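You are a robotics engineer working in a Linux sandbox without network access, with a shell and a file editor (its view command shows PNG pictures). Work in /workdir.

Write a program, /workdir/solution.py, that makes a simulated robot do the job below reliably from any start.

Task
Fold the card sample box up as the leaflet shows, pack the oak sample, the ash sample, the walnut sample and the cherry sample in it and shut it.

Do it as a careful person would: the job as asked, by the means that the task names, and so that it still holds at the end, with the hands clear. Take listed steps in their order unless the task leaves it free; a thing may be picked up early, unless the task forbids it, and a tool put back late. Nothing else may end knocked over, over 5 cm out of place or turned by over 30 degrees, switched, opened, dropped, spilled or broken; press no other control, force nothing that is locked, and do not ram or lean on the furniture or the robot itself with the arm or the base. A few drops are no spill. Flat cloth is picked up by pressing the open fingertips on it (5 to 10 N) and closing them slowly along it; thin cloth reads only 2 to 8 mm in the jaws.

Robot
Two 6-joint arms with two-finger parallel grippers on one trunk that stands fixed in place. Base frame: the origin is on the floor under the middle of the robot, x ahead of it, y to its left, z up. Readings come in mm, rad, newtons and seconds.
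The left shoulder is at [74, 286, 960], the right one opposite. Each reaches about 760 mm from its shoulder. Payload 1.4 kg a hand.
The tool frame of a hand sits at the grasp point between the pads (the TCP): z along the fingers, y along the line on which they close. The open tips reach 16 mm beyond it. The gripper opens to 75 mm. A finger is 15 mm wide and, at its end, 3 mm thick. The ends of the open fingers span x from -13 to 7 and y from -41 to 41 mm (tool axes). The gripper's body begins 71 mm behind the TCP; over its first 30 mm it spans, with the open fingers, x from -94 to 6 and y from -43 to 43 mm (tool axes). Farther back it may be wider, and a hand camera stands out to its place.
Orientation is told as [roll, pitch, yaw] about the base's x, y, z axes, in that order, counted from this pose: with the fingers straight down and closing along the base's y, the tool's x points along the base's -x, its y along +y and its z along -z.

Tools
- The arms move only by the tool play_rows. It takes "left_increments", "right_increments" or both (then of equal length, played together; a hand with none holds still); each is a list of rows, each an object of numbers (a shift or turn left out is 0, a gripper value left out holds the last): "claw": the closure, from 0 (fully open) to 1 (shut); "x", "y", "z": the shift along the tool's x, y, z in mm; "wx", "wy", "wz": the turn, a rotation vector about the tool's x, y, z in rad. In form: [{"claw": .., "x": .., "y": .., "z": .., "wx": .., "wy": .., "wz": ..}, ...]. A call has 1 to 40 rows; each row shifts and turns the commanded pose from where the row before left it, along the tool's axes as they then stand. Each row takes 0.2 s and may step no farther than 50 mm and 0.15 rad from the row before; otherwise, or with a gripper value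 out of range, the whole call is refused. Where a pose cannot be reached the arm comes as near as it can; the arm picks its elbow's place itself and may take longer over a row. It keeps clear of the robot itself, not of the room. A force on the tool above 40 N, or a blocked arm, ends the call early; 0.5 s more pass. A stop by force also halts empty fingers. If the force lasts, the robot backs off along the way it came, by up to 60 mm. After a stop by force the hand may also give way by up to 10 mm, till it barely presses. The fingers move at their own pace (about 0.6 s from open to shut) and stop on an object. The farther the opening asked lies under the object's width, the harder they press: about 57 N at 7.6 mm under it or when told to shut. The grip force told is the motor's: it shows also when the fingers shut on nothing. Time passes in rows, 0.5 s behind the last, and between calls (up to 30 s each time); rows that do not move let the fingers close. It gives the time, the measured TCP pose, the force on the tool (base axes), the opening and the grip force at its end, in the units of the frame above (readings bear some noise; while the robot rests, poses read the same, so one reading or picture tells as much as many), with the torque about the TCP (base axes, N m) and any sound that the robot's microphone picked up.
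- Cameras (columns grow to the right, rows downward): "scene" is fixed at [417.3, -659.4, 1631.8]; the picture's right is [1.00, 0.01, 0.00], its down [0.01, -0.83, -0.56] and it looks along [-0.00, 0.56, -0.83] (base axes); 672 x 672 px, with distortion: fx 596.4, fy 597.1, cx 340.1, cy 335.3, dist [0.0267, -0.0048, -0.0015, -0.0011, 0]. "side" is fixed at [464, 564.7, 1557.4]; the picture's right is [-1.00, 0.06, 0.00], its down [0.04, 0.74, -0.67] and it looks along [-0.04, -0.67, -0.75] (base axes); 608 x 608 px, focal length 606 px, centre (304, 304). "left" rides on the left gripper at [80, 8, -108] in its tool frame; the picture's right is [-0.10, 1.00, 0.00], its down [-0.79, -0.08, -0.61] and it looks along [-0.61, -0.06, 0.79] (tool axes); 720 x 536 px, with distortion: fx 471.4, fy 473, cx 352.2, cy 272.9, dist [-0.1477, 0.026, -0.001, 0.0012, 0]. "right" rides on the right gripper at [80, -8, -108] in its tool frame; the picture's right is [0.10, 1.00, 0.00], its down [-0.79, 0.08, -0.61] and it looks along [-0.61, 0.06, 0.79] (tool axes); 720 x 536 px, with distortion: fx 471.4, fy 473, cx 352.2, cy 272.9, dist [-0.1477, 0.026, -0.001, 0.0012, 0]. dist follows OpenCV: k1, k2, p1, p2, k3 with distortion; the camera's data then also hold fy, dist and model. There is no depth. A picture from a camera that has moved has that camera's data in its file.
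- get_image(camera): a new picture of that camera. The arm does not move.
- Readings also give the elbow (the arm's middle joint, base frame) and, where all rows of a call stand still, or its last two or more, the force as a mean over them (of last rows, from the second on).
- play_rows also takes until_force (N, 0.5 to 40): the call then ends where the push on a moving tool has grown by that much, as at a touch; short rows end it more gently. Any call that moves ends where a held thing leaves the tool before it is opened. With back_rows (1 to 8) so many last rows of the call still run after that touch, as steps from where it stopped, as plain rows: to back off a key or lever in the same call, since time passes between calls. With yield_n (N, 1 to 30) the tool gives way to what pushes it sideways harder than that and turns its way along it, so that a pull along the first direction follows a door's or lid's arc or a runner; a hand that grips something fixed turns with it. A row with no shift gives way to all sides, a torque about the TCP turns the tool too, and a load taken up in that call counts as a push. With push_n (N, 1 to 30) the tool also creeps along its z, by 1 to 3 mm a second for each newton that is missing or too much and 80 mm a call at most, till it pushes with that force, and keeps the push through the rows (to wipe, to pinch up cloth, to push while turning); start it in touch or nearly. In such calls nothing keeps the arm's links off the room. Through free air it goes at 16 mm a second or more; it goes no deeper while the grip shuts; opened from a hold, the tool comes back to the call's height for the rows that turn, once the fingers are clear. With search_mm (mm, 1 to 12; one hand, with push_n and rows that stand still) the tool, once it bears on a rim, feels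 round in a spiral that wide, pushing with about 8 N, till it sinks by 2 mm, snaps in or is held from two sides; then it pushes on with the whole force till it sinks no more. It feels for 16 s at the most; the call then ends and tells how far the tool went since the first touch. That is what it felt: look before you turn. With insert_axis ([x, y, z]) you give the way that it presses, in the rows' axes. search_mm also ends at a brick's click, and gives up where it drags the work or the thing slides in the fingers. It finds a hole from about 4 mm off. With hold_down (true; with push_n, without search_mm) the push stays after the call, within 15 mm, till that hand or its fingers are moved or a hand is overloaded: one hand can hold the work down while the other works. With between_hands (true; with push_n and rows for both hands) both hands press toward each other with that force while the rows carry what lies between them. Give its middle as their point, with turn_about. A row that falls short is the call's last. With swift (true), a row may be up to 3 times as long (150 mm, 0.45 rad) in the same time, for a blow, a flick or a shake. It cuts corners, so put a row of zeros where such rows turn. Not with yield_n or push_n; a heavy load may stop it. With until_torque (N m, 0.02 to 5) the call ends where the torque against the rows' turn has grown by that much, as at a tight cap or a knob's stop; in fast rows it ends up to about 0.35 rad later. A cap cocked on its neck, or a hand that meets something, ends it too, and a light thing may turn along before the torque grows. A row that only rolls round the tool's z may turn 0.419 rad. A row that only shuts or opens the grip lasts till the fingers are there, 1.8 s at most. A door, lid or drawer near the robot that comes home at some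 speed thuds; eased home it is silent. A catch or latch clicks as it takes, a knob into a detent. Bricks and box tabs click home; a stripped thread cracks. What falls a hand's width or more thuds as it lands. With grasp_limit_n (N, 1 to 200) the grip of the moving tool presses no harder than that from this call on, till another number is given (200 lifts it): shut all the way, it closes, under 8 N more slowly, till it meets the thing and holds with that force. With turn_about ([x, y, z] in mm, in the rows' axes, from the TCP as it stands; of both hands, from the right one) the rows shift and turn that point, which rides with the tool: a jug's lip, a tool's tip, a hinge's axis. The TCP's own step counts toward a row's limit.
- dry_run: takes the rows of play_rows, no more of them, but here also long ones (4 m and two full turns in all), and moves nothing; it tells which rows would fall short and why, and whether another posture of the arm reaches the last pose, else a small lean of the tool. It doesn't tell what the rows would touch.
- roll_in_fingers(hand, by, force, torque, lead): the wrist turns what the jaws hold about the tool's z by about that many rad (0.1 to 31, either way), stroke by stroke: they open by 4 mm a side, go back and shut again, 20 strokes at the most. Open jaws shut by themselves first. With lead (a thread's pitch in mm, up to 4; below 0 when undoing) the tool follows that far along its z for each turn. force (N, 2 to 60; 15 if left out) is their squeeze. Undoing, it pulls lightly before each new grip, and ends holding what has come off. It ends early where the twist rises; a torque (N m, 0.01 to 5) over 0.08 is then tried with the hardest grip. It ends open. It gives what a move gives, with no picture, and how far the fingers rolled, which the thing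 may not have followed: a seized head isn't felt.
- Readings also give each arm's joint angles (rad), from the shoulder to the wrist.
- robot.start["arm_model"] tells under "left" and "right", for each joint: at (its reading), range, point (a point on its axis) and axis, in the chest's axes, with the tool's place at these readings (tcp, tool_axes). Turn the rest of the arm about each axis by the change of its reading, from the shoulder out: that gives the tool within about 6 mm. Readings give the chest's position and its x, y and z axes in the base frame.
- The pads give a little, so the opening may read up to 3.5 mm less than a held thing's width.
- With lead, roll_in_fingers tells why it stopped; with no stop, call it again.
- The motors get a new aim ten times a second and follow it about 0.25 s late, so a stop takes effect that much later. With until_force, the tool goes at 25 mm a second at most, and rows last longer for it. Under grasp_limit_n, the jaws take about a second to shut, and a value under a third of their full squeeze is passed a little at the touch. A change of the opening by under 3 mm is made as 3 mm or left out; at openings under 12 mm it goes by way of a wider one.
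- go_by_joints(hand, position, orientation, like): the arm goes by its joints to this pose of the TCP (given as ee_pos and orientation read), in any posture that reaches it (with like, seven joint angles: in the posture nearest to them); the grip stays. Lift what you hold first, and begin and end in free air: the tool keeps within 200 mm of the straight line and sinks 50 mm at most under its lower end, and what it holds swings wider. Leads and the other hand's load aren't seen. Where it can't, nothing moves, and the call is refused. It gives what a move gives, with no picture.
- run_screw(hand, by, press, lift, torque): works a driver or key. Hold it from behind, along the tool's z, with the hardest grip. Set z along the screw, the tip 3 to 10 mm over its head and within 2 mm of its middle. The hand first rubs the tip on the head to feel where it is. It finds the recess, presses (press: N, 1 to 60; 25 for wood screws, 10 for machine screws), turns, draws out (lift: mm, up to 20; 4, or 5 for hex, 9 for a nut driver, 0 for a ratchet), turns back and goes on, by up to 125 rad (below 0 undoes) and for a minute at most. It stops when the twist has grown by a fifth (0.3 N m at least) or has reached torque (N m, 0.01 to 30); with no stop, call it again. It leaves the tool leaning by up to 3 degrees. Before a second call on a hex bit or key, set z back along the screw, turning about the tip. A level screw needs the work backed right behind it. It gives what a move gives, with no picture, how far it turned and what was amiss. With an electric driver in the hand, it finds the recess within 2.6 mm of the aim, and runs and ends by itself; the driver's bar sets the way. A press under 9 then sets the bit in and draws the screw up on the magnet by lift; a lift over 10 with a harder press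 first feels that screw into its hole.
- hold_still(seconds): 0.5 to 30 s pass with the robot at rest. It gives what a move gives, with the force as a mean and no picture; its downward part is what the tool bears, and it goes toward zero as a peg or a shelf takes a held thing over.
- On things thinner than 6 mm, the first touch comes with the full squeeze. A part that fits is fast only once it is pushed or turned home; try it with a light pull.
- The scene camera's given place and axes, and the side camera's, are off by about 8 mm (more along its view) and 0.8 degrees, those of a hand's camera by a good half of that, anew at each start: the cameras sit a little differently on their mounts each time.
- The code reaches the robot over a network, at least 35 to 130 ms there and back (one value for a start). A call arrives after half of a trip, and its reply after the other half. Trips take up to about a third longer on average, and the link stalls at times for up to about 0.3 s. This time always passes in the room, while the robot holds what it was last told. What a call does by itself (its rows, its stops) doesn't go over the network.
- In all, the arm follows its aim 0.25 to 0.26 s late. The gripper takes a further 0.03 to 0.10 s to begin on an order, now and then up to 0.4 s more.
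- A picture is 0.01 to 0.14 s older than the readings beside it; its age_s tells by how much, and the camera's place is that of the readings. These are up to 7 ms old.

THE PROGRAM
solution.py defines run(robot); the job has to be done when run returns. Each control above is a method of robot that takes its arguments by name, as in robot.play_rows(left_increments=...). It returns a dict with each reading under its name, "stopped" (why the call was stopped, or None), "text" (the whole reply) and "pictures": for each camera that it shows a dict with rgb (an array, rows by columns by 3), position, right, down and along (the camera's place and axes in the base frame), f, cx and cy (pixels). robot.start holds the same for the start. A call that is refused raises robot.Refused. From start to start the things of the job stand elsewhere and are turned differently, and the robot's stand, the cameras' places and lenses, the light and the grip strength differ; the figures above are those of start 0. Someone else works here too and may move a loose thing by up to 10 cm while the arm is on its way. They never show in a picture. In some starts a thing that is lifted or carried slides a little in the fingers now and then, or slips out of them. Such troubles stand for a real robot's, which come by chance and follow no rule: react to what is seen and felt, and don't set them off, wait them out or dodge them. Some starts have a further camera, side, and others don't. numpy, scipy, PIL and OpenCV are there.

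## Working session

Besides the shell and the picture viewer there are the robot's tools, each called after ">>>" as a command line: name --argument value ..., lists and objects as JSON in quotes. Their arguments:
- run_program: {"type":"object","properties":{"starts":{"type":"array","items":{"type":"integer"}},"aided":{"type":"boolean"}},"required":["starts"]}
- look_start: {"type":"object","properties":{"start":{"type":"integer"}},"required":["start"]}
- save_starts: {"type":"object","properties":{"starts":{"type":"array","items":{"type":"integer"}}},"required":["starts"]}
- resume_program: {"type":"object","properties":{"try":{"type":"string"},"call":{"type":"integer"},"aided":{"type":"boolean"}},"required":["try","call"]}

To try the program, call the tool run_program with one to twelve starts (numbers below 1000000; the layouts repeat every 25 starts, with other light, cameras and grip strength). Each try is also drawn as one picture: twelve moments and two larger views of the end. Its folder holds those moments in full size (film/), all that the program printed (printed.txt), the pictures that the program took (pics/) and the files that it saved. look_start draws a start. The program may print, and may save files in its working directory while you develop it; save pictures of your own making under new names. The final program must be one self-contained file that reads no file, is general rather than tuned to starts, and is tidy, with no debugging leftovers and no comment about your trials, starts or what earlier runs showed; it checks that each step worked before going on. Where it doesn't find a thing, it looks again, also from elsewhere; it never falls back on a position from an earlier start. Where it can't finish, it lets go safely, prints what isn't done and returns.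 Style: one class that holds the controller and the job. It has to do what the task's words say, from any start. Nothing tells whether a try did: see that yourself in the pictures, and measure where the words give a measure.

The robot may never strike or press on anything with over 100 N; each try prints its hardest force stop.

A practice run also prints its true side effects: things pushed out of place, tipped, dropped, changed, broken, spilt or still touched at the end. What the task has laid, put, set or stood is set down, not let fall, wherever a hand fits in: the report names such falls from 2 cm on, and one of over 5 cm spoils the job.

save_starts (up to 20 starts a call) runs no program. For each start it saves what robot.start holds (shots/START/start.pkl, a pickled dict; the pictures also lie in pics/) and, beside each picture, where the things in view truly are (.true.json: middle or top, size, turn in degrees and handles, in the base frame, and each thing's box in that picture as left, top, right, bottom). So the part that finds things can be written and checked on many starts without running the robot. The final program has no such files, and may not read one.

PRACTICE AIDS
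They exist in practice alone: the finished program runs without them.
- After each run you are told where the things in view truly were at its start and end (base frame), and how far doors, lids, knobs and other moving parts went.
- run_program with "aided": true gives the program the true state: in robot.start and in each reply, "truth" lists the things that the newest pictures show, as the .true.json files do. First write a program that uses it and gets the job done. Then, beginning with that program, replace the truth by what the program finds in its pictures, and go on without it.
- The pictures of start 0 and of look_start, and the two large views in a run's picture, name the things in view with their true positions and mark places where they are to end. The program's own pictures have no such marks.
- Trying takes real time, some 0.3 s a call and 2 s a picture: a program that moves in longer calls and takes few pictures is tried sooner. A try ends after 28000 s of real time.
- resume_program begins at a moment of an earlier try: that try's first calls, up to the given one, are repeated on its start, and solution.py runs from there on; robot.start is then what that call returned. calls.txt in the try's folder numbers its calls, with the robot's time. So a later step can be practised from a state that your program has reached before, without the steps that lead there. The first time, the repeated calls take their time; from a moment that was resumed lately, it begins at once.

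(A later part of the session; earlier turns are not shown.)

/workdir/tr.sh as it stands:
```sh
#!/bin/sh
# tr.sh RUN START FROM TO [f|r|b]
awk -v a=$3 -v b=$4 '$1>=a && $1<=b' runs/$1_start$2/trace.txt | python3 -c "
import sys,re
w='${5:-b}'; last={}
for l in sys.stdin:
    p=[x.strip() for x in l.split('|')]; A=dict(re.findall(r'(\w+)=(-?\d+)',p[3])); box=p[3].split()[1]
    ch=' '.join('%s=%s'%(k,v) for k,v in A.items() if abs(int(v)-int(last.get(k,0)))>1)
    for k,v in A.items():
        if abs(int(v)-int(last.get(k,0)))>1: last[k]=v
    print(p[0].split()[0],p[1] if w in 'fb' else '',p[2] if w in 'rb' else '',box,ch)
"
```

```bash
cd /workdir; cat src/2_arm.py src/6_survey.py
```

```text
    # ------------------------------------------------------------------ the arms

    def read_arm(self, hand):
        start = self.robot.start
        model = start['arm_model'][hand]
        chest = frame_of(start['chest axes'], start['chest position'])
        return SimpleNamespace(
            zero=np.array(model['at'])[JOINTS], limits=np.array(model['range'])[JOINTS].T,
            points=carry(chest, model['point'])[JOINTS], axes=unit(model['axis'])[JOINTS] @ chest[:3, :3].T,
            tool=chest @ frame_of(model['tool_axes'], model['tcp']), error=ERROR_MEAN.copy())

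    def chain(self, hand, joints):
        """The tool's pose, and a point and the direction of each joint's axis."""
        arm, pose, points, axes = self.arms[hand], np.eye(4), [], []
        for point, axis, angle in zip(arm.points, arm.axes, joints - arm.zero):
            points.append(carry(pose, point))
            axes.append(pose[:3, :3] @ axis)
            pose = pose @ hinge_turn(point, axis, angle)
        return pose @ arm.tool, np.array(points), np.array(axes)

    def jacobian(self, hand, joints, at=ZERO):
        pose, points, axes = self.chain(hand, joints)
        return pose, np.r_[np.cross(axes, carry(pose, at) - points).T, axes.T]

    def gravity(self, hand, joints):
        """The torque of the arm's own weight about each joint."""
        pose, points, axes = self.chain(hand, joints)
        centres = np.r_[(points[1:4] + points[2:5]) / 2, [points[4], carry(pose, [-40, 0, -100])]]
        weights = -9.81e-3 * np.outer([1.2, 0.9, 0.45, 0.4, 0.7], UP)
        moments = np.cross(centres - points[:, None], weights) @ axes[..., None]
        return np.triu(moments[..., 0], -1).sum(1)

    def read_pose(self, hand):
        turn = Rotation.from_euler('xyz', self.reading[hand + '_orientation']).as_matrix()
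        return frame(turn @ FINGERS_DOWN, self.reading[hand + '_ee_pos'])

    def read_joints(self, hand):
        """The joint readings, sharpened by the finer reading of the tool's place."""
        joints = np.array(self.reading[hand + '_joint angles'])[JOINTS]
        pose, jacobian = self.jacobian(hand, joints)
        shift, miss = jacobian[:3], self.reading[hand + '_ee_pos'] - pose[:3, 3]
        return joints + shift.T @ np.linalg.solve(shift @ shift.T + 1e4 * np.eye(3), miss)

    def read_gap(self, hand):
        return self.reading[hand + '_finger_gap']

    def corrected(self, hand, joints, torque, error):
        """Where the tool truly is at these joint readings, under these torques."""
        return stand_error(error) @ self.chain(hand, joints + error[:6] + error[6:12] * torque)[0]

    def true_pose(self, hand):
        arm, joints = self.arms[hand], self.read_joints(hand)
        lag = arm.sent_joints - joints
        load = STIFFNESS * (lag - np.clip(lag, -FRICTION, FRICTION))
        return self.corrected(hand, joints, self.gravity(hand, joints) - 0.7 * load, arm.error)

    def solve(self, hand, way, seed=NEUTRAL, slack=35):
        """Joint readings and torques for a way point.  At a joint's limit the tool leans instead."""
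        arm = self.arms[hand]
        goal = invert(stand_error(arm.error)) @ way.pose
        low = arm.limits[0] + [0.1, 0.1, 0.45, 0.1, 0.15, 0.1] + arm.error[:6]
        high = arm.limits[1] - [0.1, 0.1, 0.1, 0.08, 0.15, 0.1] + arm.error[:6]
        joints, weights = np.clip(seed + arm.error[:6], low, high), np.array([1, 1, 1, 25, 25, 25])
        for stride in 0.25 * 0.94 ** np.arange(100):
            pose, jacobian = self.jacobian(hand, joints, way.at)
            miss = np.r_[carry(goal, way.at) - carry(pose, way.at), turn_of(goal[:3, :3] @ pose[:3, :3].T)]
            step = lsq_linear(np.r_[jacobian * weights[:, None], 2 * np.eye(6)], np.r_[miss * weights, np.zeros(6)],
                              (low - joints, high - joints), method='bvls').x
            joints = joints + step / max(1, abs(step).max() / stride)
            if abs(step).max() < 1e-4:
                break
        if size(miss[:3]) > 2 or np.degrees(size(miss[3:])) > slack:
            raise RuntimeError(f'a pose is out of reach of the {hand} hand')
        torque = jacobian[:3].T @ way.force / 1000
        return joints - arm.error[:6] - arm.error[6:12] * (self.gravity(hand, joints) - 0.7 * torque), torque

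    def reaches(self, hand, way, slack=3):
        """Whether the hand can take this pose, with its camera and wrist clear of trunk and table."""
        for point, radius in ((CAMERA, 20), (WRIST, 62)):
            x, _, z = carry(way.pose, point)
            if size(np.maximum(np.subtract((x, z), TRUNK_PLATE), 0)) < radius + 42 or z < TABLE + radius + 4:
                return False
        try:
            self.solve(hand, way, slack=slack)
        except RuntimeError:
            return False
        return True

    def resync(self, hand):
        """Plan on from where the hand is; after a stop the robot does the same."""
        arm = self.arms[hand]
        arm.sent_pose = self.read_pose(hand)
        arm.sent_joints = arm.wanted = self.read_joints(hand)
        arm.way, arm.extra, arm.rubbing = Way(self.true_pose(hand)), np.zeros(3), np.zeros(6)

    def anchor(self, hand):
        """In free air, give the hand an absolute command for the relative rows to start from."""
        pose, joints = self.read_pose(hand), self.read_joints(hand)
        self.reading = self.robot.go_by_joints(
            hand=hand, position=list(pose[:3, 3]), orientation=list(self.reading[hand + '_orientation']),
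            like=list(self.reading[hand + '_joint angles']))
        self.resync(hand)
        self.arms[hand].sent_pose, self.arms[hand].sent_joints = pose, joints

    def aim(self, ways):
        """Joint commands that lead the soft joints by their friction and by the wanted force."""
        aims = {}
        for hand, way in ways.items():
            arm = self.arms[hand]
            joints, torque = self.solve(hand, way._replace(force=way.force + arm.extra), arm.wanted)
            arm.rubbing = np.clip(arm.rubbing + (joints - arm.wanted) / 0.003, -1, 1)
            arm.wanted, arm.way = joints, way
            lead = torque / STIFFNESS
            lead /= max(1, abs(lead).max() / 0.29)
            command = joints + lead + FRICTION * arm.rubbing
            aims[hand] = np.clip(command, arm.limits[0] + 0.01, arm.limits[1] - 0.01), way.gap
        return aims

    def rows_to(self, aims, pace):
        """The rows that take each hand's command to its aim, by no more than `pace` each."""
        steps = [difference(self.arms[hand].sent_pose, self.chain(hand, joints)[0])
                 for hand, (joints, _) in aims.items()]
        count = max(int(max(size(step[:3]) / pace, size(step[3:]) / 0.135)) + 1 for step in steps)
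        rows = {hand: [] for hand in aims}
        for hand, (goal, gap) in aims.items():
            arm = self.arms[hand]
            for joints in np.linspace(arm.sent_joints, goal, count + 1)[1:]:
                pose = self.chain(hand, joints)[0]
                row = dict(zip(('x', 'y', 'z', 'wx', 'wy', 'wz'), difference(arm.sent_pose, pose).round(6).tolist()))
                if gap is not None:
                    row['claw'] = float(np.clip(1 - gap / 75, 0, 1))
                rows[hand].append(row)
                arm.sent_pose, arm.sent_joints = pose, joints
        return rows

    def send(self, plan, pace=45, **options):
        """Play a list of aims.  Card that slides out of the jaws is no reason to stop; all else is."""
        parts = [self.rows_to(aims, pace) for aims in plan]
        origins = [index for index, part in enumerate(parts) for _ in next(iter(part.values()))]
        for first in range(0, len(origins), 40):
            rows = {hand + '_increments': [row for part in parts for row in part[hand]][first:first + 40] for hand in plan[0]}
            self.reading = self.robot.play_rows(**rows, **options)
            stopped = self.reading['stopped'] or next((key for key in self.reading if 'out of reach' in key), '')
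            if 'left the tool' in stopped:
                for hand in plan[0]:
                    arm = self.arms[hand]
                    arm.sent_pose, arm.sent_joints = self.read_pose(hand), self.read_joints(hand)
                row = int(re.search(r'row (\d+)', stopped).group(1))
                self.send(plan[origins[first + row - 1]:], pace, **options)
                return
            if stopped:
                raise RuntimeError(stopped)

    def path(self, ways, step, turn, force_step):
        """Straight, even steps of all the hands through their lists of way points."""
        ways = {hand: way if isinstance(way, list) else [way] for hand, way in ways.items()}
        starts = {hand: self.arms[hand].way for hand in ways}
        for index in range(max(map(len, ways.values()))):
            goals = {hand: way[min(index, len(way) - 1)] for hand, way in ways.items()}
            count = 1
            for hand, goal in goals.items():
                change = difference(starts[hand].pose, goal.pose)
                count = max(count, size(change[:3]) / step, size(change[3:]) / turn,
                            size(goal.force - starts[hand].force) / force_step)
            for part in np.linspace(0, 1, int(np.ceil(count - 1e-6)) + 1)[1:]:
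                yield {hand: blend(starts[hand], goal, part) for hand, goal in goals.items()}
            starts = goals

    def move(self, ways, step=25, turn=0.1, **options):
        """Go through the way points without looking at the readings on the way."""
        for hand in ways:
            arm = self.arms[hand]
            arm.way, arm.extra = arm.way._replace(force=arm.way.force + arm.extra), np.zeros(3)
        self.send([self.aim(ways) for ways in self.path(ways, step, turn, 4)], **options)

    def travel(self, hand, way):
        """Go to a hover pose by the joints, so that the wrist takes the short way, and over the box, not through it."""
        arm, corners = self.arms[hand], self.corners()

        def lifted(way, level=TABLE):
            below = corners[size(corners[:, :2] - tip_of(way)[:2]) < 120, 2].max(initial=TABLE + SAMPLE[2])
            return at_least(way, max(level, below + 35))

        first, last = lifted(arm.way), lifted(way)
        start, goal = self.solve(hand, first, arm.wanted)[0], self.solve(hand, last)[0]
        count = int((abs(goal - start) / [1, 1, 1, 2, 2, 2]).max() / 0.06) + 2
        levels = np.linspace(tip_of(first)[2], tip_of(last)[2], count)
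        route = [lifted(Way(self.corrected(hand, joints, self.gravity(hand, joints), arm.error), way.gap), level)
                 for joints, level in zip(np.linspace(start, goal, count), levels)]
        self.move({hand: [first] + route[1:-1] + [last, way]}, step=45, turn=0.2)

    def correct(self, hand, limit):
        """Add to the hand's force what it takes to bring its working point home; tell the miss."""
        arm = self.arms[hand]
        miss = carry(arm.way.pose, arm.way.at) - carry(self.true_pose(hand), arm.way.at)
        lever = self.jacobian(hand, self.read_joints(hand), arm.way.at)[1][:3] / 1000
        held = np.eye(3) - sum(np.outer(direction, direction) for direction in arm.way.free)
        force = held @ (arm.extra + 0.7 * np.linalg.solve(lever / STIFFNESS @ lever.T, held @ miss / 1000))
        arm.extra = force / max(1, size(force) / limit)
        return size(held @ miss)

    def servo(self, ways, step=6, settle=3, limit=10, blind=None):
        """Go through the way points in short calls, correcting all hands but `blind` after each."""
        def advance(goals):
            self.send([self.aim(goals)], 10)
            return max(self.correct(hand, limit) for hand in goals if hand != blind)

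        for goals in self.path(ways, step, 0.06, 6):
            miss = advance(goals)
        for _ in range(settle):
            if miss > 1.5:
                miss = advance(goals)

    def back_off(self):
        """After a stop: put a carried sample back, ease the jaws, draw the fingers out and lift both hands."""
        for hand in HANDS:
            self.resync(hand)
        for hand in sorted(HANDS, key=lambda hand: hand == self.holder):
            way_back = self.way_back.pop(hand, None)
            if way_back and self.read_gap(hand) > 30:
                self.travel(hand, raised(way_back, 30))
                self.servo({hand: way_back})
            way, gap = self.arms[hand].way, self.read_gap(hand)
            if tip_of(way)[2] < TABLE + 170:
                eased = way._replace(gap=min(75, gap + 14) if gap > 2 else 0)
                drawn = eased._replace(pose=way.pose @ frame(origin=-50 * UP))
                self.move({hand: [eased] * 3 + [drawn, raised(drawn, 50)]}, grasp_limit_n=200)
        self.holder = None
        for hand in HANDS:
            self.anchor(hand)

    # ------------------------------------------------------------------ getting about

    def way(self, point, along=-UP, side=-U, gap=None, force=ZERO, pad=None, free=(), place=None):
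        """A way point from box coordinates.  With `pad`, the point is the end of the pad on that side."""
        box, at = self.box_frame(place), TIP
        axes = box[:3, :3]
        pose = tool_pose(carry(box, point), axes @ along, axes @ side, ZERO)
        if pad is not None:
            at = TIP + (np.clip(-100 * pose[2, 0], -5, 6.5), np.sign(pose[:3, 1] @ axes @ pad) * gap / 2, 0)
        return Way(pose @ frame(origin=-at), gap, axes @ force, at, [axes @ direction for direction in free])

    def stance(self, u, v, z, lean_u, lean_v, side, **more):
        return self.way((u, v, z), (lean_u, lean_v, -1), heading(side), **more)

    def shifted(self, way, along_v, height):
        return raised(way._replace(pose=frame(origin=along_v * heading(self.place[2])) @ way.pose), height)

    def corners(self, place=None):
        panels = self.posed(self.place if place is None else place, self.angles)
        return np.concatenate([carry(pose, SLABS[name].corners) for name, pose in panels.items()])

    def retire(self, hand):
        """Take a hand to its own end of the box, from where its camera sees the whole of it."""
        goal = self.stance(*WATCH[hand == self.rear], gap=0, place=self.home)
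        if abs(self.arms[hand].way.pose - goal.pose).max() > 0.01:
            self.travel(hand, goal._replace(gap=None))
            self.move({hand: goal})

    @staticmethod
    def lookout(hand, x, y, side):
        sign = 1 if hand == 'left' else -1
        return Way(tool_pose(np.array([x, sign * y, TABLE + 250]), -UP, heading(sign * side)), 75)

    def look_out(self, lookout):
        """Take both hands to a lookout, and a picture with each of the fixed cameras."""
        for hand in HANDS:
            self.travel(hand, self.lookout(hand, *lookout))
        return [self.photo(camera) for camera in self.fixed_cameras]

    def look(self, hinges=()):
        """Take new pictures of the box from both ends and fit the model to them."""
        for hand in HANDS:
            self.retire(hand)
        self.track([self.photo(camera) for camera in (*HANDS, 'scene')], hinges)

    def track(self, views, hinges):
        pass

    # ------------------------------------------------------------------ the survey

    def find_blank(self):
        for lookout in LOOKOUTS:
            found = [self.locate([view], np.array([450, 0]), (200, 360), range(0, 360, 6)) + (view,)
                     for view in self.look_out(lookout)]
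            self.place, score, view = max(found, key=lambda match: match[1])
            if score > 0.6:
                self.fit([view], (8, 5, 3, 2), (10, 10, 5), lambda _: [1e-3] * 3 + [1e-6] * 3)
                return
        raise RuntimeError('the blank is nowhere to be seen')

    def sight_blank(self, count, lift):
        """Calibrate all cameras and both arms on the flat blank, and start again if it is moved meanwhile."""
        for _ in range(3):
            self.find_blank()
            before, sightings = self.place, []
            for hand, stances in zip((self.front, self.rear), SIGHTS):
                for stance in stances[:count]:
                    self.travel(hand, raised(self.stance(*stance, gap=75, place=self.home), lift))
                    view = self.photo(hand)
                    doubt = self.register(view)
                    if doubt is not None:
                        sightings.append(SimpleNamespace(view=view, doubt=doubt, round=len(self.sightings), place=before,
                                                         seen=invert(self.box_frame()) @ view.pose))
                self.travel(hand, self.lookout(hand, *LOOKOUTS[0]))
            self.find_blank()
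            if size(self.place[:2] - before[:2]) < 8 and abs(wrap(self.place[2] - before[2])) < 2:
                self.sightings += sightings
                if all(sum(seen.view.camera == hand for seen in self.sightings) >= 4 for hand in HANDS):
                    self.calibrate()
                    for view in self.look_out(LOOKOUTS[0]):
                        if self.register(view) is not None:
                            self.fixed_cameras[view.camera] = invert(view.told) @ view.pose
                    return
            count += 3
        raise RuntimeError('the hand cameras do not see the blank well enough')

    def find_table_edge(self):
        """The x of the table's near edge, from the pictures that were taken over the table."""
        grid, votes = self.grid((260, 0), (110, 450), 2), 0
        for view in (sighting.view for sighting in self.sightings if sighting.view.pose[0, 3] > 300):
            table, floor = (self.top_down(view, image, grid) for image in (view.card < -0.3, view.colour[..., 1] < -0.3))
            votes = votes + (table[3:] * floor[:-3]).sum(1)
        return grid[np.argmax(gaussian_filter1d(votes, 1)), 0, 0] + 3

    def survey(self):
        """Find the blank and choose its working place: its near edges lie well on or well off the table."""
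        for hand in HANDS:
            self.anchor(hand)
        self.find_blank()
        self.mirror = 1 if sin(self.place[2]) > 0 else -1
        self.rear, self.front = HANDS[::self.mirror]
        self.home = np.array([390.0, -115 * self.mirror, 93 * self.mirror])
        self.sight_blank(6, 70)
        edge = self.table_edge = self.find_table_edge()
        self.home[0] = max(390, edge + 159) if edge < 257 else np.clip(390, edge + 85, edge + 125)
        self.find_samples(WOODS)

    def find_samples(self, woods):
        """Search the whole table for these samples, from one lookout after the other."""
        tiles = [(x, y) for x in (370, 620) for y in range(-560, 600, 224)]
        for wood in woods:
            self.samples.pop(wood, None)
        for lookout in LOOKOUTS:
            views = self.look_out(lookout) + [self.photo(hand) for hand in HANDS]
            for wood in (wood for wood in woods if wood not in self.samples):
                score, place = max((self.spot(view, wood, tile) for view in views for tile in tiles),
                                   key=lambda match: match[0])
                if score > 0.77:
                    self.samples[wood] = place
            if all(wood in self.samples for wood in woods):
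                return
        raise RuntimeError('a sample is nowhere to be seen')
```

```bash
cd /workdir; grep "pinch>" runs/060_start1/log.txt | tail -5; ./tr.sh 060 1 838 872 r | cut -c1-130; echo;  ./tr.sh 060 1 925 945 r | cut -c1-130; echo; ./tr.sh 060 1 1046 1075 r | cut -c1-130
```

```text
330 pinch> [8,1,0] wt=6 iw=23
348 pinch> [8,1,0] Fw=6
368 pinch> [8,1,0] Fw=16
410 pinch> [3,0,-1] Nw=16
429 pinch> [4,1,-1] flap=9
838  p[-60,296,180] e[-1,-1,-1] F[0,1,0] w[0,0,0] g0/0 [0,0,0] iw=89 flap=9 fs=89 fbe=80 Fw=16 ns=89 nbe=86 Nw=16
839  p[-60,296,180] e[-1,0,-1] F[0,1,0] w[0,0,0] g0/0 [0,0,0] 
840  p[-60,296,180] e[-1,0,-1] F[0,1,0] w[0,0,0] g0/0 [0,0,0] 
841  p[135,235,43] e[-3,0,-3] F[0,0,-1] w[0,0,0] g75/0 [0,0,0] 
842  p[135,235,11] e[-1,-1,-1] F[0,0,-2] w[0,0,0] g75/0 [0,0,0] 
843  p[134,235,7] e[-2,-1,-2] F[0,0,-2] w[0,0,0] g75/0 [0,0,0] 
844  p[134,235,3] e[-1,-1,-1] F[1,0,-2] w[0,0,0] g75/0 [0,0,0] 
845  p[134,235,3] e[-1,-1,-2] F[0,0,-2] w[0,0,1] g75/0 [0,0,0] 
846  p[134,235,3] e[-1,0,-2] F[0,0,-1] w[0,0,1] g75/0 [0,0,0] 
847  p[134,235,3] e[-1,0,-2] F[0,0,0] w[0,0,1] g75/0 [0,0,0] 
848  p[126,235,3] e[-6,0,5] F[-4,0,2] w[-5,0,3] g75/1 [0,0,0] Fw=27
849  p[124,235,9] e[-4,1,-1] F[-3,0,1] w[-4,0,1] g75/1 [0,0,0] 
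850  p[121,235,14] e[-3,0,-4] F[-3,0,2] w[-4,0,1] g75/2 [0,0,1] Fw=30
851  p[118,235,19] e[-1,1,-5] F[-3,0,3] w[-3,1,1] g75/1 [0,0,1] Fw=37
852  p[114,235,23] e[0,1,-3] F[-3,0,4] w[-3,1,2] g75/1 [0,0,1] Fw=43
853  p[110,235,26] e[1,1,2] F[-3,0,4] w[-3,1,3] g75/0 [0,0,1] Fw=18
854  p[105,235,29] e[-19,1,-3] F[0,0,3] w[-3,0,2] g75/0 [0,0,1] 
855  p[99,235,32] e[-6,-1,0] F[0,0,2] w[-1,0,2] g75/0 [0,0,1] 
856  p[94,235,33] e[-1,0,0] F[0,0,3] w[0,1,1] g75/0 [0,0,1] 
857  p[88,235,34] e[-1,0,0] F[0,1,4] w[0,0,1] g75/0 [0,0,1] 
858  p[83,235,33] e[-1,1,-2] F[0,0,3] w[0,1,1] g75/0 [0,0,1] 
859  p[79,235,32] e[-1,1,-1] F[0,0,2] w[0,1,1] g75/0 [0,0,1] 
860  p[74,235,31] e[0,0,-2] F[0,0,1] w[0,0,1] g75/0 [0,0,1] 
861  p[70,235,29] e[1,0,-1] F[0,0,2] w[0,1,1] g75/0 [0,0,1] 
862  p[67,235,26] e[2,1,-1] F[0,0,1] w[0,1,1] g75/0 [0,0,1] 
863  p[63,235,23] e[3,1,-1] F[0,0,1] w[0,1,1] g75/0 [0,0,1] 
864  p[60,235,19] e[1,1,-1] F[0,0,2] w[0,1,1] g75/0 [0,0,1] 
865  p[58,235,15] e[5,0,2] F[0,0,-1] w[1,1,1] g75/0 [0,0,1] 
866  p[56,235,11] e[6,-1,1] F[0,0,-2] w[1,0,1] g75/0 [0,0,1] 
867  p[56,235,11] e[2,1,-2] F[0,0,0] w[0,1,1] g75/0 [0,0,1] 
868  p[56,235,11] e[1,0,-2] F[-1,0,1] w[0,1,2] g75/0 [0,0,1] 
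869  p[56,235,11] e[-1,1,-2] F[-1,0,2] w[-1,1,3] g75/0 [0,0,1] 
870  p[109,235,60] e[-6,1,-8] F[-1,2,8] w[0,0,0] g75/0 [0,0,1] 
871  p[-60,296,180] e[-1,-2,-1] F[0,1,1] w[0,0,0] g75/0 [0,0,1] 
872  p[-60,296,180] e[-3,0,-1] F[0,0,1] w[0,0,0] g0/0 [0,0,1] 

925  p[-55,297,180] e[-5,1,-2] F[0,0,3] w[0,0,0] g0/0 [0,1,0] iw=89 flap=9 fs=89 fbe=80 Fw=96 ns=89 nbe=86 Nw=16
926  p[-135,235,43] e[-2,0,-3] F[0,0,-2] w[0,0,0] g74/0 [0,1,0] 
927  p[-135,235,11] e[-3,0,-3] F[0,0,-2] w[0,0,0] g74/0 [0,1,0] 
928  p[-134,235,7] e[-4,1,-3] F[0,0,-2] w[0,0,0] g74/0 [0,1,0] 
929  p[-134,235,3] e[-1,2,-1] F[0,0,-1] w[0,0,2] g74/0 [0,1,0] 
930  p[-134,235,3] e[0,2,-1] F[0,0,0] w[0,0,3] g74/0 [0,1,0] 
931  p[-134,235,3] e[0,2,-1] F[0,0,1] w[0,0,4] g74/0 [0,1,0] 
932  p[-134,235,3] e[-1,1,-1] F[0,0,2] w[0,0,5] g74/0 [0,1,0] 
933  p[-126,235,3] e[5,-3,4] F[5,0,5] w[5,0,7] g75/2 [0,1,0] Nw=20
934  p[-124,235,9] e[6,-4,3] F[4,0,4] w[5,0,5] g75/2 [0,1,0] Nw=28
935  p[-121,235,14] e[5,-4,0] F[4,0,4] w[4,0,3] g75/2 [0,1,0] Nw=33
936  p[-118,235,19] e[3,-4,1] F[3,1,5] w[3,0,3] g75/1 [0,1,0] Nw=37
937  p[-114,235,23] e[-2,-2,0] F[3,1,6] w[3,1,3] g75/2 [0,1,0] 
938  p[-110,235,26] e[-5,-1,-1] F[3,2,6] w[3,1,3] g75/2 [0,1,0] Nw=40
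939  p[-105,235,29] e[14,-2,4] F[1,1,5] w[3,2,4] g74/0 [0,1,0] Nw=17
940  p[-99,235,32] e[16,-2,4] F[0,1,5] w[2,1,2] g74/0 [0,1,0] 
941  p[-94,235,33] e[9,-4,4] F[0,1,3] w[1,1,2] g74/0 [0,1,0] 
942  p[-88,235,34] e[0,1,-3] F[0,1,4] w[0,0,1] g74/0 [0,1,0] 
943  p[-83,235,33] e[-5,3,-2] F[0,2,7] w[0,1,2] g74/0 [0,1,0] 
944  p[-79,235,32] e[-3,1,-2] F[0,2,6] w[0,1,2] g74/0 [0,1,0] 
945  p[-74,235,31] e[-5,2,-2] F[0,2,7] w[0,1,2] g74/0 [0,1,0] 

1046  p[-56,294,180] e[-2,0,-3] F[0,1,2] w[0,0,0] g0/0 [0,0,0] iw=89 flap=9 fs=89 fbe=80 Fw=96 ns=89 nbe=86 Nw=87
1047  p[-56,294,180] e[-2,0,-3] F[0,1,1] w[0,0,0] g0/0 [0,1,0] 
1048  p[-56,294,180] e[-2,0,-3] F[0,1,1] w[0,0,0] g0/0 [0,1,0] 
1049  p[-104,235,73] e[-4,-1,-4] F[0,0,2] w[0,0,0] g74/0 [0,1,0] 
1050  p[-104,235,41] e[-4,-1,-3] F[0,0,1] w[0,0,0] g74/0 [0,1,0] 
1051  p[-104,235,37] e[-4,-1,-4] F[0,0,2] w[0,0,0] g74/0 [0,1,0] 
1052  p[-103,235,33] e[-5,1,-2] F[0,0,2] w[0,1,3] g74/0 [0,1,0] 
1053  p[-103,235,33] e[-3,0,-2] F[0,1,4] w[0,2,4] g74/0 [0,1,0] 
1054  p[-103,235,33] e[-1,0,-2] F[0,2,6] w[0,2,6] g74/0 [0,1,0] 
1055  p[-103,235,33] e[-1,1,-2] F[0,3,8] w[0,3,8] g74/0 [0,1,0] 
1056  p[-95,235,33] e[22,-1,7] F[1,2,7] w[4,3,9] g74/0 [0,1,0] Nw=109
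1057  p[-89,235,33] e[23,-6,10] F[0,1,4] w[2,2,7] g74/0 [0,1,0] Nw=88
1058  p[-85,235,33] e[11,-3,3] F[-1,3,8] w[1,2,4] g74/0 [0,1,0] 
1059  p[-80,235,33] e[0,1,0] F[0,3,7] w[0,2,4] g74/0 [0,1,0] 
1060  p[-76,235,31] e[-3,2,-2] F[0,3,8] w[0,1,3] g74/0 [0,1,0] 
1061  p[-72,235,30] e[-4,3,-1] F[0,2,7] w[0,2,4] g74/0 [0,1,0] 
1062  p[-68,235,27] e[-6,3,-2] F[0,2,7] w[0,1,3] g74/0 [0,1,0] 
1063  p[-64,235,24] e[-3,2,-2] F[0,1,6] w[0,1,3] g74/0 [0,1,0] 
1064  p[-61,235,21] e[-4,2,-1] F[0,2,6] w[0,1,3] g74/0 [0,1,0] 
1065  p[-59,235,17] e[-6,3,-2] F[0,1,6] w[-1,1,3] g74/0 [0,1,0] 
1066  p[-57,235,12] e[-7,1,-1] F[0,1,4] w[-1,1,2] g74/0 [0,1,0] 
1067  p[-56,235,8] e[-7,1,-1] F[0,2,5] w[-1,1,2] g74/0 [0,1,0] 
1068  p[-56,235,8] e[-5,0,-1] F[1,2,5] w[0,1,2] g74/0 [0,1,0] 
1069  p[-56,235,8] e[1,-1,0] F[1,2,3] w[0,1,3] g74/0 [0,1,0] 
1070  p[-56,235,8] e[2,0,0] F[1,1,2] w[0,2,3] g74/0 [0,1,0] 
1071  p[-109,235,60] e[-2,1,-3] F[0,3,9] w[0,0,0] g74/0 [0,1,0] Nw=67
1072  p[-56,294,180] e[-2,-1,-5] F[0,1,3] w[0,0,0] g74/0 [0,1,0] 
1073  p[-56,294,180] e[-2,-1,-5] F[0,1,3] w[0,0,0] g0/0 [0,1,0] 
1074  p[-56,294,180] e[-1,-1,-5] F[0,1,3] w[0,0,0] g0/0 [0,1,0] wt=90
1075  p[-56,294,180] e[-1,-1,-5] F[0,1,2] w[0,0,0] g0/0 [0,1,0] fw=89 ffe=90 nfe=90
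```

```bash
cd /workdir; grep "pinch>" runs/060_start19/log.txt; ./tr.sh 060 19 543 574 f | cut -c1-150
```

```text
175 pinch> [-8,9,-4] fs=4
197 pinch> [-15,10,-5] fs=13
239 pinch> [5,2,0] ns=11
267 pinch> [5,5,0] wt=9 iw=8
283 pinch> [5,4,-1] 
311 pinch> [2,5,0] wt=8 iw=36
335 pinch> [0,4,1] Fw=18
359 pinch> [-1,4,1] Nw=22
384 pinch> [-1,-7,1] flap=11
543 p[-47,-164,180] e[2,0,1] F[0,0,2] w[0,0,0] g0/42  [0,0,0] wt=8 fs=74 ffe=-7 fbe=79 ns=81 nfe=-32 nbe=87
544 p[-47,-164,180] e[2,-1,1] F[0,0,2] w[0,0,0] g0/41  [0,0,0] Fw=18 Nw=22
545 p[129,-106,80] e[-3,1,-3] F[0,0,-2] w[0,0,0] g0/41  [0,0,0] iw=36
546 p[129,-106,45] e[1,1,0] F[0,0,-4] w[0,0,0] g0/41  [0,0,0] 
547 p[129,-106,32] e[1,1,1] F[0,0,-6] w[0,0,0] g0/40  [0,0,0] 
548 p[129,-106,20] e[0,1,1] F[0,0,-5] w[0,0,0] g0/41  [0,0,0] 
549 p[122,-109,21] e[-3,-1,-8] F[0,-1,-2] w[0,0,0] g0/41  [0,0,0] ffe=-4
550 p[116,-112,23] e[1,-1,2] F[0,0,-1] w[0,0,1] g0/41  [0,0,0] 
551 p[105,-115,26] e[0,1,2] F[0,0,-1] w[-1,0,1] g0/41  [0,0,0] fs=86 ffe=2
552 p[99,-115,28] e[2,1,0] F[-1,0,1] w[-1,0,1] g0/42  [0,0,0] fs=92
553 p[92,-114,30] e[7,1,-2] F[-2,0,1] w[-1,0,1] g0/40  [0,0,0] 
554 p[83,-112,32] e[10,-1,2] F[-2,1,1] w[-2,0,2] g0/41  [-3,-1,-2] 
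555 p[74,-105,35] e[14,-7,2] F[-3,2,1] w[-2,0,2] g0/41  [-6,0,-3] 
556 p[66,-97,37] e[15,-11,3] F[-4,4,-1] w[-3,1,2] g0/41  [-9,1,-5] 
557 p[64,-91,38] e[13,-11,4] F[-5,6,-1] w[-4,3,1] g0/41  [-12,2,-5] 
558 p[61,-85,38] e[7,5,5] F[-5,4,-1] w[-5,4,0] g0/41  [-18,5,-8] ffe=-2
559 p[61,-79,39] e[7,0,5] F[-6,5,-3] w[-5,4,-1] g0/41  [-19,5,-8] 
560 p[60,-73,39] e[8,-6,4] F[-6,6,-5] w[-5,4,-2] g0/41  [-19,5,-9] 
561 p[61,-67,38] e[6,-11,4] F[-6,8,-7] w[-6,5,-3] g0/41  [-19,6,-9] 
562 p[62,-61,38] e[3,0,3] F[-6,7,-6] w[-6,7,-4] g0/41  [-23,9,-9] 
563 p[66,-52,37] e[-1,3,0] F[-6,7,-6] w[-6,7,-5] g0/41  [-24,10,-9] 
564 p[70,-46,36] e[-4,3,-2] F[-6,6,-5] w[-6,6,-5] g0/41  [-25,11,-9] 
565 p[75,-40,35] e[-8,2,-4] F[-5,5,-5] w[-5,5,-5] g0/41  [-25,11,-9] 
566 p[75,-40,35] e[-8,2,-3] F[-4,5,-5] w[-5,5,-4] g0/41  [-25,11,-9] 
567 p[75,-40,35] e[-9,3,-3] F[-3,4,-4] w[-4,4,-3] g0/41  [-25,11,-9] 
568 p[75,-40,35] e[-9,3,-4] F[-2,3,-3] w[-3,4,-2] g0/41  [-25,11,-9] 
569 p[71,-104,91] e[0,0,-2] F[0,0,4] w[0,0,0] g0/41  [-25,11,-9] fs=83
570 p[-47,-164,180] e[1,1,0] F[0,0,-1] w[0,0,0] g0/41  [-25,10,-9] 
571 p[-47,-164,180] e[1,1,0] F[0,0,-1] w[0,0,0] g0/41  [-25,10,-9] 
572 p[-47,-164,180] e[1,1,0] F[0,0,-1] w[0,0,0] g0/40  [-24,9,-9] 
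573 p[-47,-164,180] e[1,1,0] F[0,0,-1] w[0,0,0] g0/41  [-24,9,-9] flap=11
574 p[-47,-164,180] e[0,1,0] F[0,0,-1] w[0,0,0] g0/40  [-24,9,-9] 
```

```bash
cd /workdir; ./tr.sh 060 5 1160 1220 b | cut -c1-200
```

```text
1160 p[0,-101,90] e[-4,-2,0] F[2,-1,3] w[0,0,0] g0/39 p[-42,290,180] e[-2,2,2] F[1,0,-11] w[0,0,0] g0/41 [0,0,0] fw=89 wt=90 iw=89 flap=55 fs=89 ffe=90 ns=89 nbe=85 Nw=98
1161 p[0,-86,30] e[-3,-3,0] F[1,2,-1] w[0,0,0] g0/39 p[-42,290,180] e[-2,2,2] F[1,0,-11] w[0,0,0] g0/41 [0,0,0] 
1162 p[0,-80,30] e[-3,-3,0] F[1,2,0] w[0,0,0] g0/39 p[-42,290,180] e[-3,2,2] F[1,0,-11] w[0,0,0] g0/40 [0,0,0] 
1163 p[0,-80,30] e[-2,-1,0] F[1,2,0] w[0,1,0] g0/39 p[-42,290,180] e[-3,2,2] F[1,0,-11] w[0,0,0] g0/41 [0,0,0] 
1164 p[0,-80,30] e[-1,0,0] F[1,2,1] w[1,1,-1] g0/39 p[-42,290,180] e[-3,2,2] F[1,0,-11] w[0,0,0] g0/41 [0,0,0] 
1165 p[0,-80,30] e[-1,0,0] F[1,2,1] w[1,1,-1] g0/40 p[0,333,177] e[-4,2,4] F[2,0,2] w[0,0,0] g66/0 [0,0,0] bw=35 fbe=84
1166 p[0,-80,30] e[-1,0,0] F[1,2,1] w[1,1,-1] g0/39 p[0,258,97] e[-4,4,3] F[1,-2,0] w[0,0,0] g66/0 [0,0,0] Fw=95
1167 p[0,-80,30] e[-1,0,0] F[1,2,1] w[1,1,-1] g0/39 p[0,243,97] e[-5,3,3] F[1,-2,1] w[0,-1,1] g66/0 [0,0,0] 
1168 p[0,-80,30] e[-1,0,0] F[1,1,1] w[1,1,-1] g0/39 p[0,233,110] e[-1,0,1] F[1,-1,2] w[1,-2,-1] g65/0 [0,0,0] 
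1169 p[0,-80,30] e[-1,0,0] F[1,1,1] w[1,1,-1] g0/39 p[0,223,122] e[0,0,-1] F[1,-1,3] w[1,-2,-1] g65/0 [0,0,0] 
1170 p[0,-80,30] e[-1,0,0] F[1,1,1] w[1,1,-1] g0/39 p[0,214,135] e[-1,0,-1] F[1,0,3] w[1,-2,-1] g65/0 [0,0,0] 
1171 p[0,-80,30] e[-1,1,0] F[1,1,1] w[1,1,-1] g0/39 p[0,201,145] e[0,-1,-1] F[1,0,3] w[1,-2,-1] g65/0 [0,0,0] 
1172 p[0,-80,30] e[-1,1,0] F[1,1,1] w[1,1,-1] g0/39 p[0,189,155] e[0,-1,-2] F[1,0,3] w[1,-2,0] g65/0 [0,0,0] lid=2
1173 p[0,-80,30] e[-1,1,0] F[1,1,1] w[1,1,-1] g0/39 p[0,177,165] e[-1,0,-1] F[1,0,3] w[1,-1,0] g65/0 [0,0,0] 
1174 p[0,-80,30] e[-1,1,0] F[1,1,1] w[1,1,-1] g0/38 p[0,160,161] e[0,-1,1] F[1,0,3] w[1,-1,0] g65/0 [0,0,0] 
1175 p[0,-80,30] e[-1,1,0] F[1,1,1] w[1,1,-1] g0/40 p[0,142,158] e[0,0,-2] F[1,0,2] w[1,-1,0] g65/0 [0,0,0] lid=4
1176 p[0,-80,30] e[-1,1,0] F[1,1,1] w[1,1,-1] g0/39 p[0,125,154] e[0,1,-2] F[0,0,3] w[1,-1,1] g65/0 [0,0,0] 
1177 p[0,-80,30] e[-1,1,0] F[1,1,1] w[1,1,-1] g0/39 p[0,112,155] e[1,1,-1] F[1,-1,2] w[1,-1,1] g65/0 [0,0,0] 
1178 p[0,-80,30] e[-1,1,0] F[1,1,1] w[1,1,-1] g0/39 p[0,99,155] e[1,0,-1] F[1,-1,2] w[0,-1,1] g65/0 [0,0,0] 
1179 p[0,-80,30] e[-1,1,0] F[1,1,1] w[1,1,-1] g0/39 p[0,86,155] e[0,0,-1] F[1,-1,2] w[0,-1,1] g65/0 [0,0,0] bw=83 lid=6
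1180 p[0,-80,30] e[-1,1,0] F[1,1,1] w[1,1,-1] g0/39 p[0,72,151] e[-1,0,0] F[1,-1,1] w[0,-1,1] g65/0 [0,0,0] bw=88
1181 p[0,-80,30] e[-1,1,0] F[1,1,1] w[1,1,-1] g0/39 p[0,59,147] e[0,1,0] F[1,-2,1] w[0,-1,1] g65/0 [0,0,0] bw=90 lid=10
1182 p[0,-80,30] e[-1,1,0] F[1,1,1] w[1,1,-1] g0/39 p[0,48,140] e[-1,3,-3] F[1,-2,1] w[0,-1,1] g65/0 [0,-1,0] lid=16 nbe=90
1183 p[0,-80,30] e[-1,1,0] F[1,1,1] w[1,1,-1] g0/39 p[0,38,133] e[-1,2,-1] F[1,-3,1] w[0,-1,1] g65/0 [0,-1,0] lid=24
1184 p[0,-80,30] e[-1,1,0] F[1,1,1] w[1,1,-1] g0/39 p[0,32,123] e[0,-2,3] F[1,-2,1] w[0,-1,1] g66/0 [0,-1,0] lid=32
1185 p[0,-80,30] e[-1,1,0] F[1,1,1] w[1,1,-1] g0/40 p[0,25,114] e[1,-3,5] F[1,-2,0] w[1,-1,0] g66/1 [0,-1,0] lid=39 fbe=90
1186 p[0,-80,30] e[-1,1,0] F[1,1,1] w[1,1,-1] g0/40 p[0,23,103] e[1,-2,3] F[1,-2,-1] w[1,-1,0] g66/1 [0,-1,0] lid=45
1187 p[0,-80,30] e[-1,1,0] F[1,1,1] w[1,1,-1] g0/39 p[0,21,92] e[2,-1,3] F[1,-2,-1] w[1,-1,-1] g66/1 [0,-1,0] lid=52
1188 p[0,-80,30] e[-1,1,0] F[1,1,1] w[1,1,-1] g0/39 p[0,22,82] e[3,-2,4] F[0,-2,-2] w[0,-1,-1] g66/0 [0,-1,0] lid=58
1189 p[0,-80,30] e[-1,1,0] F[1,1,1] w[1,1,-1] g0/40 p[0,23,73] e[3,-3,13] F[1,-2,-3] w[0,-1,-1] g65/0 [0,-1,0] 
1190 p[0,-105,85] e[-4,-2,-2] F[0,0,4] w[0,0,0] g0/39 p[0,23,73] e[3,-3,13] F[1,-2,-3] w[0,-2,-4] g65/0 [0,-1,0] 
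1191 p[0,-100,85] e[-4,-5,-2] F[0,1,4] w[0,0,0] g0/39 p[0,23,73] e[3,-3,13] F[1,-2,-3] w[0,-2,-4] g65/0 [0,-1,0] 
1192 p[0,-100,85] e[-1,-1,0] F[0,1,2] w[0,1,0] g0/39 p[0,23,73] e[3,-3,13] F[1,-2,-3] w[0,-2,-4] g65/0 [0,-1,0] 
1193 p[0,-96,85] e[0,2,1] F[0,1,2] w[0,1,0] g0/39 p[0,23,73] e[2,-4,13] F[1,-4,-6] w[0,-2,-4] g65/0 [0,-1,0] 
1194 p[0,-93,85] e[-1,2,0] F[1,1,2] w[0,1,0] g0/39 p[0,23,73] e[2,-4,13] F[1,-5,-7] w[0,-3,-5] g65/0 [0,-1,-1] 
1195 p[0,-91,82] e[3,4,1] F[0,1,0] w[0,2,0] g0/39 p[0,23,73] e[2,-4,13] F[1,-5,-7] w[0,-4,-5] g65/0 [0,-1,-1] 
1196 p[0,-89,79] e[0,3,-1] F[0,1,0] w[0,2,-1] g0/39 p[0,23,73] e[2,-4,13] F[1,-6,-6] w[0,-4,-5] g65/0 [0,-2,-1] flap=59
1197 p[0,-86,76] e[0,1,0] F[0,2,1] w[0,1,0] g0/39 p[0,23,73] e[2,-4,13] F[1,-6,-6] w[0,-4,-5] g65/0 [0,-2,-1] flap=64
1198 p[0,-83,73] e[-1,0,-1] F[0,2,0] w[0,1,0] g0/39 p[0,23,73] e[2,-4,13] F[1,-6,-6] w[0,-5,-5] g65/0 [0,-2,-1] flap=69
1199 p[0,-80,70] e[-1,0,-1] F[0,2,1] w[0,2,0] g0/39 p[0,23,73] e[2,-5,13] F[1,-6,-6] w[0,-5,-5] g65/0 [0,-2,-1] flap=74
1200 p[0,-76,67] e[-1,-2,1] F[0,2,1] w[0,2,1] g0/39 p[0,23,73] e[2,-5,13] F[1,-6,-6] w[0,-5,-5] g65/0 [0,-2,-1] flap=77
1201 p[0,-73,66] e[-1,0,0] F[1,2,1] w[0,2,0] g0/39 p[0,23,73] e[1,-5,13] F[1,-6,-6] w[0,-5,-5] g65/0 [0,-2,-1] flap=83
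1202 p[0,-69,65] e[-1,-1,0] F[0,2,2] w[0,2,1] g0/39 p[0,23,73] e[2,-5,13] F[1,-6,-6] w[0,-5,-5] g65/0 [0,-2,-1] flap=85
1203 p[0,-66,64] e[-1,-1,0] F[1,2,2] w[1,2,0] g0/39 p[0,23,73] e[2,-5,13] F[1,-6,-6] w[0,-5,-5] g65/0 [0,-2,-1] flap=89
1204 p[0,-62,63] e[-1,-1,-1] F[1,2,3] w[1,3,0] g0/39 p[0,23,73] e[2,-5,13] F[1,-6,-7] w[0,-5,-5] g65/0 [0,-2,-1] flap=94
1205 p[0,-58,62] e[-1,-3,-1] F[1,3,3] w[1,3,1] g0/39 p[0,23,73] e[2,-5,13] F[1,-6,-7] w[0,-5,-5] g65/0 [0,-2,-1] flap=97
1206 p[0,-57,57] e[0,0,0] F[1,3,3] w[1,3,1] g0/39 p[0,22,71] e[1,-5,15] F[1,-7,-9] w[0,-6,-7] g65/0 [0,-2,-1] 
1207 p[0,-57,51] e[-1,2,0] F[1,2,2] w[1,3,1] g0/39 p[0,22,69] e[1,-4,17] F[1,-8,-11] w[0,-6,-8] g65/0 [0,-2,-1] 
1208 p[0,-57,51] e[-1,1,-1] F[1,2,2] w[1,3,1] g0/39 p[0,21,67] e[1,-5,18] F[1,-9,-12] w[0,-6,-9] g65/0 [0,-3,-1] 
1209 p[0,-57,51] e[0,-2,-2] F[1,2,3] w[1,3,1] g0/39 p[0,20,65] e[2,-5,14] F[1,-8,-13] w[0,-6,-10] g66/4 [0,-3,-1] lid=64 flap=102
1210 p[0,-57,51] e[0,-4,-3] F[1,3,4] w[1,3,2] g0/38 p[0,19,63] e[2,-6,15] F[1,-8,-13] w[0,-6,-11] g66/4 [0,-5,-1] 
1211 p[0,-57,51] e[-1,-5,-6] F[0,3,6] w[1,3,2] g0/39 p[0,19,61] e[2,-6,16] F[1,-7,-14] w[0,-6,-12] g67/5 [0,-6,-1] lid=66
1212 p[0,-160,120] e[-4,-2,0] F[1,-2,5] w[0,0,0] g0/39 p[0,19,61] e[2,0,-3] F[-1,0,-3] w[0,-1,-5] g66/1 [-1,-9,-1] bw=87 lid=86 flap=52
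1213 p[0,-160,120] e[-4,-2,0] F[1,-2,5] w[0,0,0] g0/39 p[0,17,56] e[1,0,0] F[0,-1,-7] w[0,-1,-7] g66/2 [-1,-9,-1] lid=88 flap=39
1214 p[0,-160,120] e[-4,-2,0] F[1,-2,5] w[0,0,0] g0/39 p[0,17,51] e[0,0,3] F[0,-1,-11] w[0,0,-10] g66/3 [-1,-9,-1] flap=29
1215 p[0,-160,120] e[-4,-2,0] F[1,-2,5] w[0,0,0] g0/39 p[0,17,51] e[-2,1,1] F[0,-1,-19] w[0,0,-18] g66/4 [-1,-9,-1] lid=91 flap=2
1216 p[0,-160,120] e[-4,-2,0] F[1,-2,5] w[0,0,0] g0/39 p[0,47,141] e[-4,4,-9] F[1,2,5] w[0,0,0] g65/0 [-2,-9,-1] bw=60 lid=58 flap=24 fbe=87 nbe=87
1217 p[0,-160,120] e[-3,-2,1] F[0,-2,5] w[0,0,0] g0/39 p[-42,290,180] e[-2,3,4] F[2,0,-11] w[0,0,0] g66/0 [-2,-9,-1] lid=52
1218 p[0,-160,120] e[-3,-2,1] F[0,-2,5] w[0,0,0] g0/39 p[-42,290,180] e[-2,4,3] F[2,0,-11] w[0,0,0] g0/40 [-2,-9,-1] 
1219 p[-49,-180,180] e[-4,-1,3] F[0,0,0] w[0,0,0] g0/40 p[-42,290,180] e[-2,4,3] F[2,0,-10] w[0,0,0] g0/41 [-2,-9,-1] bw=52
1220 p[-49,-180,180] e[-4,-1,3] F[0,0,0] w[0,0,0] g0/40 p[-42,290,180] e[-2,4,3] F[2,0,-10] w[0,0,0] g0/41 [-2,-9,-1] 
```

```bash
cd /workdir; ./tr.sh 060 8 1108 1150 b | sed 's/ w\[[-0-9,]*\]//g' | cut -c1-170; grep JUMP runs/060_start8/log.txt | head
```

```text
1108 p[0,-80,30] e[0,1,1] F[1,1,-1] g0/45 p[0,98,155] e[1,0,1] F[0,-2,-1] g66/0 [0,0,0] fw=89 wt=90 iw=90 lid=5 flap=48 fs=89 ffe=90 Fw=97 ns=89 Nw=94
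1109 p[0,-80,30] e[0,1,1] F[1,1,-1] g0/46 p[0,85,155] e[0,0,0] F[0,-2,-1] g66/0 [0,0,0] bw=84
1110 p[0,-80,30] e[0,1,1] F[1,1,-1] g0/45 p[0,71,151] e[-1,1,0] F[0,-2,-2] g66/0 [0,0,0] bw=88
1111 p[0,-80,30] e[0,1,1] F[1,1,-1] g0/46 p[0,58,147] e[0,1,0] F[0,-2,-2] g66/0 [0,0,0] bw=90 lid=11
1112 p[0,-80,30] e[0,1,1] F[1,1,-1] g0/45 p[0,48,140] e[0,3,-1] F[0,-3,-2] g66/0 [0,0,0] lid=16 fbe=90
1113 p[0,-80,30] e[0,1,1] F[1,1,-1] g0/45 p[0,38,133] e[0,-1,0] F[0,-3,-2] g66/0 [0,0,0] lid=26
1114 p[0,-80,30] e[0,1,1] F[1,1,-1] g0/46 p[0,32,123] e[0,-3,4] F[0,-2,-2] g66/0 [0,0,0] lid=32
1115 p[0,-80,30] e[0,1,1] F[1,1,-1] g0/46 p[0,25,113] e[1,-3,4] F[0,-2,-3] g66/0 [0,0,0] lid=39 nbe=90
1116 p[0,-80,30] e[0,1,1] F[1,1,-1] g0/46 p[0,23,103] e[1,-1,5] F[0,-3,-4] g66/0 [0,0,0] lid=44
1117 p[0,-80,30] e[0,1,1] F[1,1,-1] g0/45 p[0,21,92] e[1,-2,3] F[0,-2,-4] g66/1 [0,0,0] lid=53
1118 p[0,-80,30] e[0,1,1] F[1,1,-1] g0/45 p[0,22,82] e[1,-2,6] F[0,-2,-5] g66/0 [0,0,0] lid=57
1119 p[0,-80,30] e[0,1,1] F[1,1,-1] g0/45 p[0,23,73] e[1,-3,16] F[1,-3,-8] g66/0 [0,0,0] 
1120 p[0,-105,85] e[-1,1,-3] F[0,-1,2] g0/46 p[0,23,73] e[1,-4,16] F[1,-3,-8] g66/0 [0,0,0] 
1121 p[0,-100,85] e[0,1,-1] F[0,0,0] g0/45 p[0,23,73] e[1,-4,16] F[1,-3,-8] g66/0 [0,0,0] 
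1122 p[0,-100,85] e[0,0,-1] F[0,0,0] g0/45 p[0,23,73] e[1,-4,16] F[1,-3,-8] g66/0 [0,0,0] 
1123 p[0,-96,85] e[1,1,0] F[0,0,0] g0/46 p[0,23,73] e[1,-4,16] F[1,-5,-9] g66/0 [0,-1,0] 
1124 p[0,-93,85] e[-1,2,-1] F[0,0,1] g0/45 p[0,23,73] e[1,-4,16] F[1,-5,-9] g66/0 [0,-1,0] 
1125 p[0,-91,82] e[0,3,1] F[0,1,-2] g0/45 p[0,23,73] e[1,-4,16] F[1,-6,-9] g66/0 [0,-1,0] 
1126 p[0,-89,79] e[-1,2,1] F[0,2,-4] g0/45 p[0,23,73] e[1,-4,16] F[1,-7,-9] g66/0 [0,-1,0] flap=51
1127 p[0,-86,76] e[-1,0,1] F[0,2,-5] g0/45 p[0,23,73] e[1,-4,16] F[1,-7,-9] g66/0 [0,-1,0] flap=56
1128 p[0,-83,73] e[-1,-1,1] F[0,3,-5] g0/46 p[0,23,73] e[0,-4,16] F[1,-7,-9] g66/0 [0,-1,0] flap=62
1129 p[0,-80,70] e[-1,-2,0] F[1,2,-2] g0/46 p[0,23,73] e[0,-4,16] F[1,-7,-9] g66/0 [0,-1,0] flap=67
1130 p[0,-76,67] e[-1,-1,1] F[1,3,-2] g0/45 p[0,23,73] e[0,-4,16] F[1,-8,-8] g66/0 [0,-1,0] flap=72
1131 p[0,-73,66] e[-1,-1,-1] F[1,3,-2] g0/45 p[0,23,73] e[0,-4,16] F[1,-8,-8] g66/0 [0,-1,0] flap=76
1132 p[0,-69,65] e[-1,-2,-1] F[1,3,-1] g0/45 p[0,23,73] e[0,-4,16] F[1,-7,-8] g66/0 [0,-1,0] flap=80
1133 p[0,-66,64] e[-1,-4,1] F[1,4,-2] g0/45 p[0,23,73] e[0,-4,16] F[1,-8,-8] g66/0 [0,-1,0] 
1134 p[0,-62,63] e[-1,-6,1] F[1,6,-3] g0/45 p[0,23,73] e[0,-4,16] F[1,-8,-8] g66/0 [0,-1,0] 
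1135 p[0,-58,62] e[0,2,-4] F[1,5,-2] g0/45 p[0,23,73] e[0,-4,16] F[1,-8,-8] g66/0 [0,-1,0] flap=98
1136 p[0,-57,57] e[1,2,-3] F[1,3,1] g0/45 p[0,22,71] e[0,-4,18] F[1,-8,-11] g66/0 [1,-1,0] 
1137 p[0,-57,51] e[2,2,-1] F[1,3,1] g0/45 p[0,22,69] e[0,-4,20] F[1,-9,-13] g66/0 [1,-2,0] flap=93
1138 p[0,-57,51] e[2,0,-1] F[0,3,1] g0/46 p[0,21,67] e[0,-4,21] F[1,-10,-15] g66/0 [1,-2,0] flap=90
1139 p[0,-57,51] e[1,-1,-2] F[0,3,1] g0/45 p[0,20,65] e[0,-4,22] F[1,-10,-16] g66/0 [1,-2,0] lid=59
1140 p[0,-57,51] e[1,-1,-1] F[0,3,2] g0/45 p[0,19,63] e[0,-4,24] F[1,-10,-17] g66/0 [1,-2,0] 
1141 p[0,-57,51] e[2,-2,-2] F[-1,3,2] g0/46 p[0,19,61] e[0,-3,26] F[1,-10,-18] g66/0 [1,-2,0] 
1142 p[0,-160,120] e[-2,1,-3] F[0,-2,3] g0/46 p[0,19,61] e[1,-3,24] F[0,-5,-11] g66/0 [1,-2,0] flap=54
1143 p[0,-160,120] e[-2,1,-3] F[0,-2,3] g0/45 p[0,17,56] e[2,-3,28] F[1,-5,-14] g66/0 [1,-2,0] lid=62
1144 p[0,-160,120] e[-2,1,-3] F[0,-2,3] g0/45 p[0,17,51] e[2,-3,32] F[1,-7,-21] g65/0 [1,-2,0] lid=64
1145 p[0,-160,120] e[-2,0,-2] F[0,-2,3] g0/45 p[0,17,51] e[1,-1,25] F[1,-4,-24] g65/0 [1,-2,0] 
1146 p[0,-160,120] e[-1,0,-2] F[0,-2,3] g0/45 p[0,47,141] e[-5,2,-1] F[1,1,1] g66/0 [0,-9,1] bw=70 lid=44 fbe=88 nbe=88
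1147 p[-56,-187,180] e[-1,1,0] F[0,0,0] g0/45 p[0,47,141] e[-5,2,-1] F[0,1,1] g66/0 [0,-9,0] 
1148 p[-56,-187,180] e[-1,1,0] F[0,0,0] g0/45 p[0,47,141] e[-5,2,-1] F[0,1,1] g66/0 [0,-9,0] 
1149 p[-56,-187,180] e[-1,1,0] F[0,0,0] g0/45 p[-45,283,180] e[2,1,0] F[0,0,-3] g66/0 [0,-8,0] bw=49 lid=35
1150 p[-56,-187,180] e[-1,1,0] F[0,0,0] g0/45 p[-45,283,180] e[2,2,-1] F[0,0,-2] g0/45 [0,-8,0] 
```

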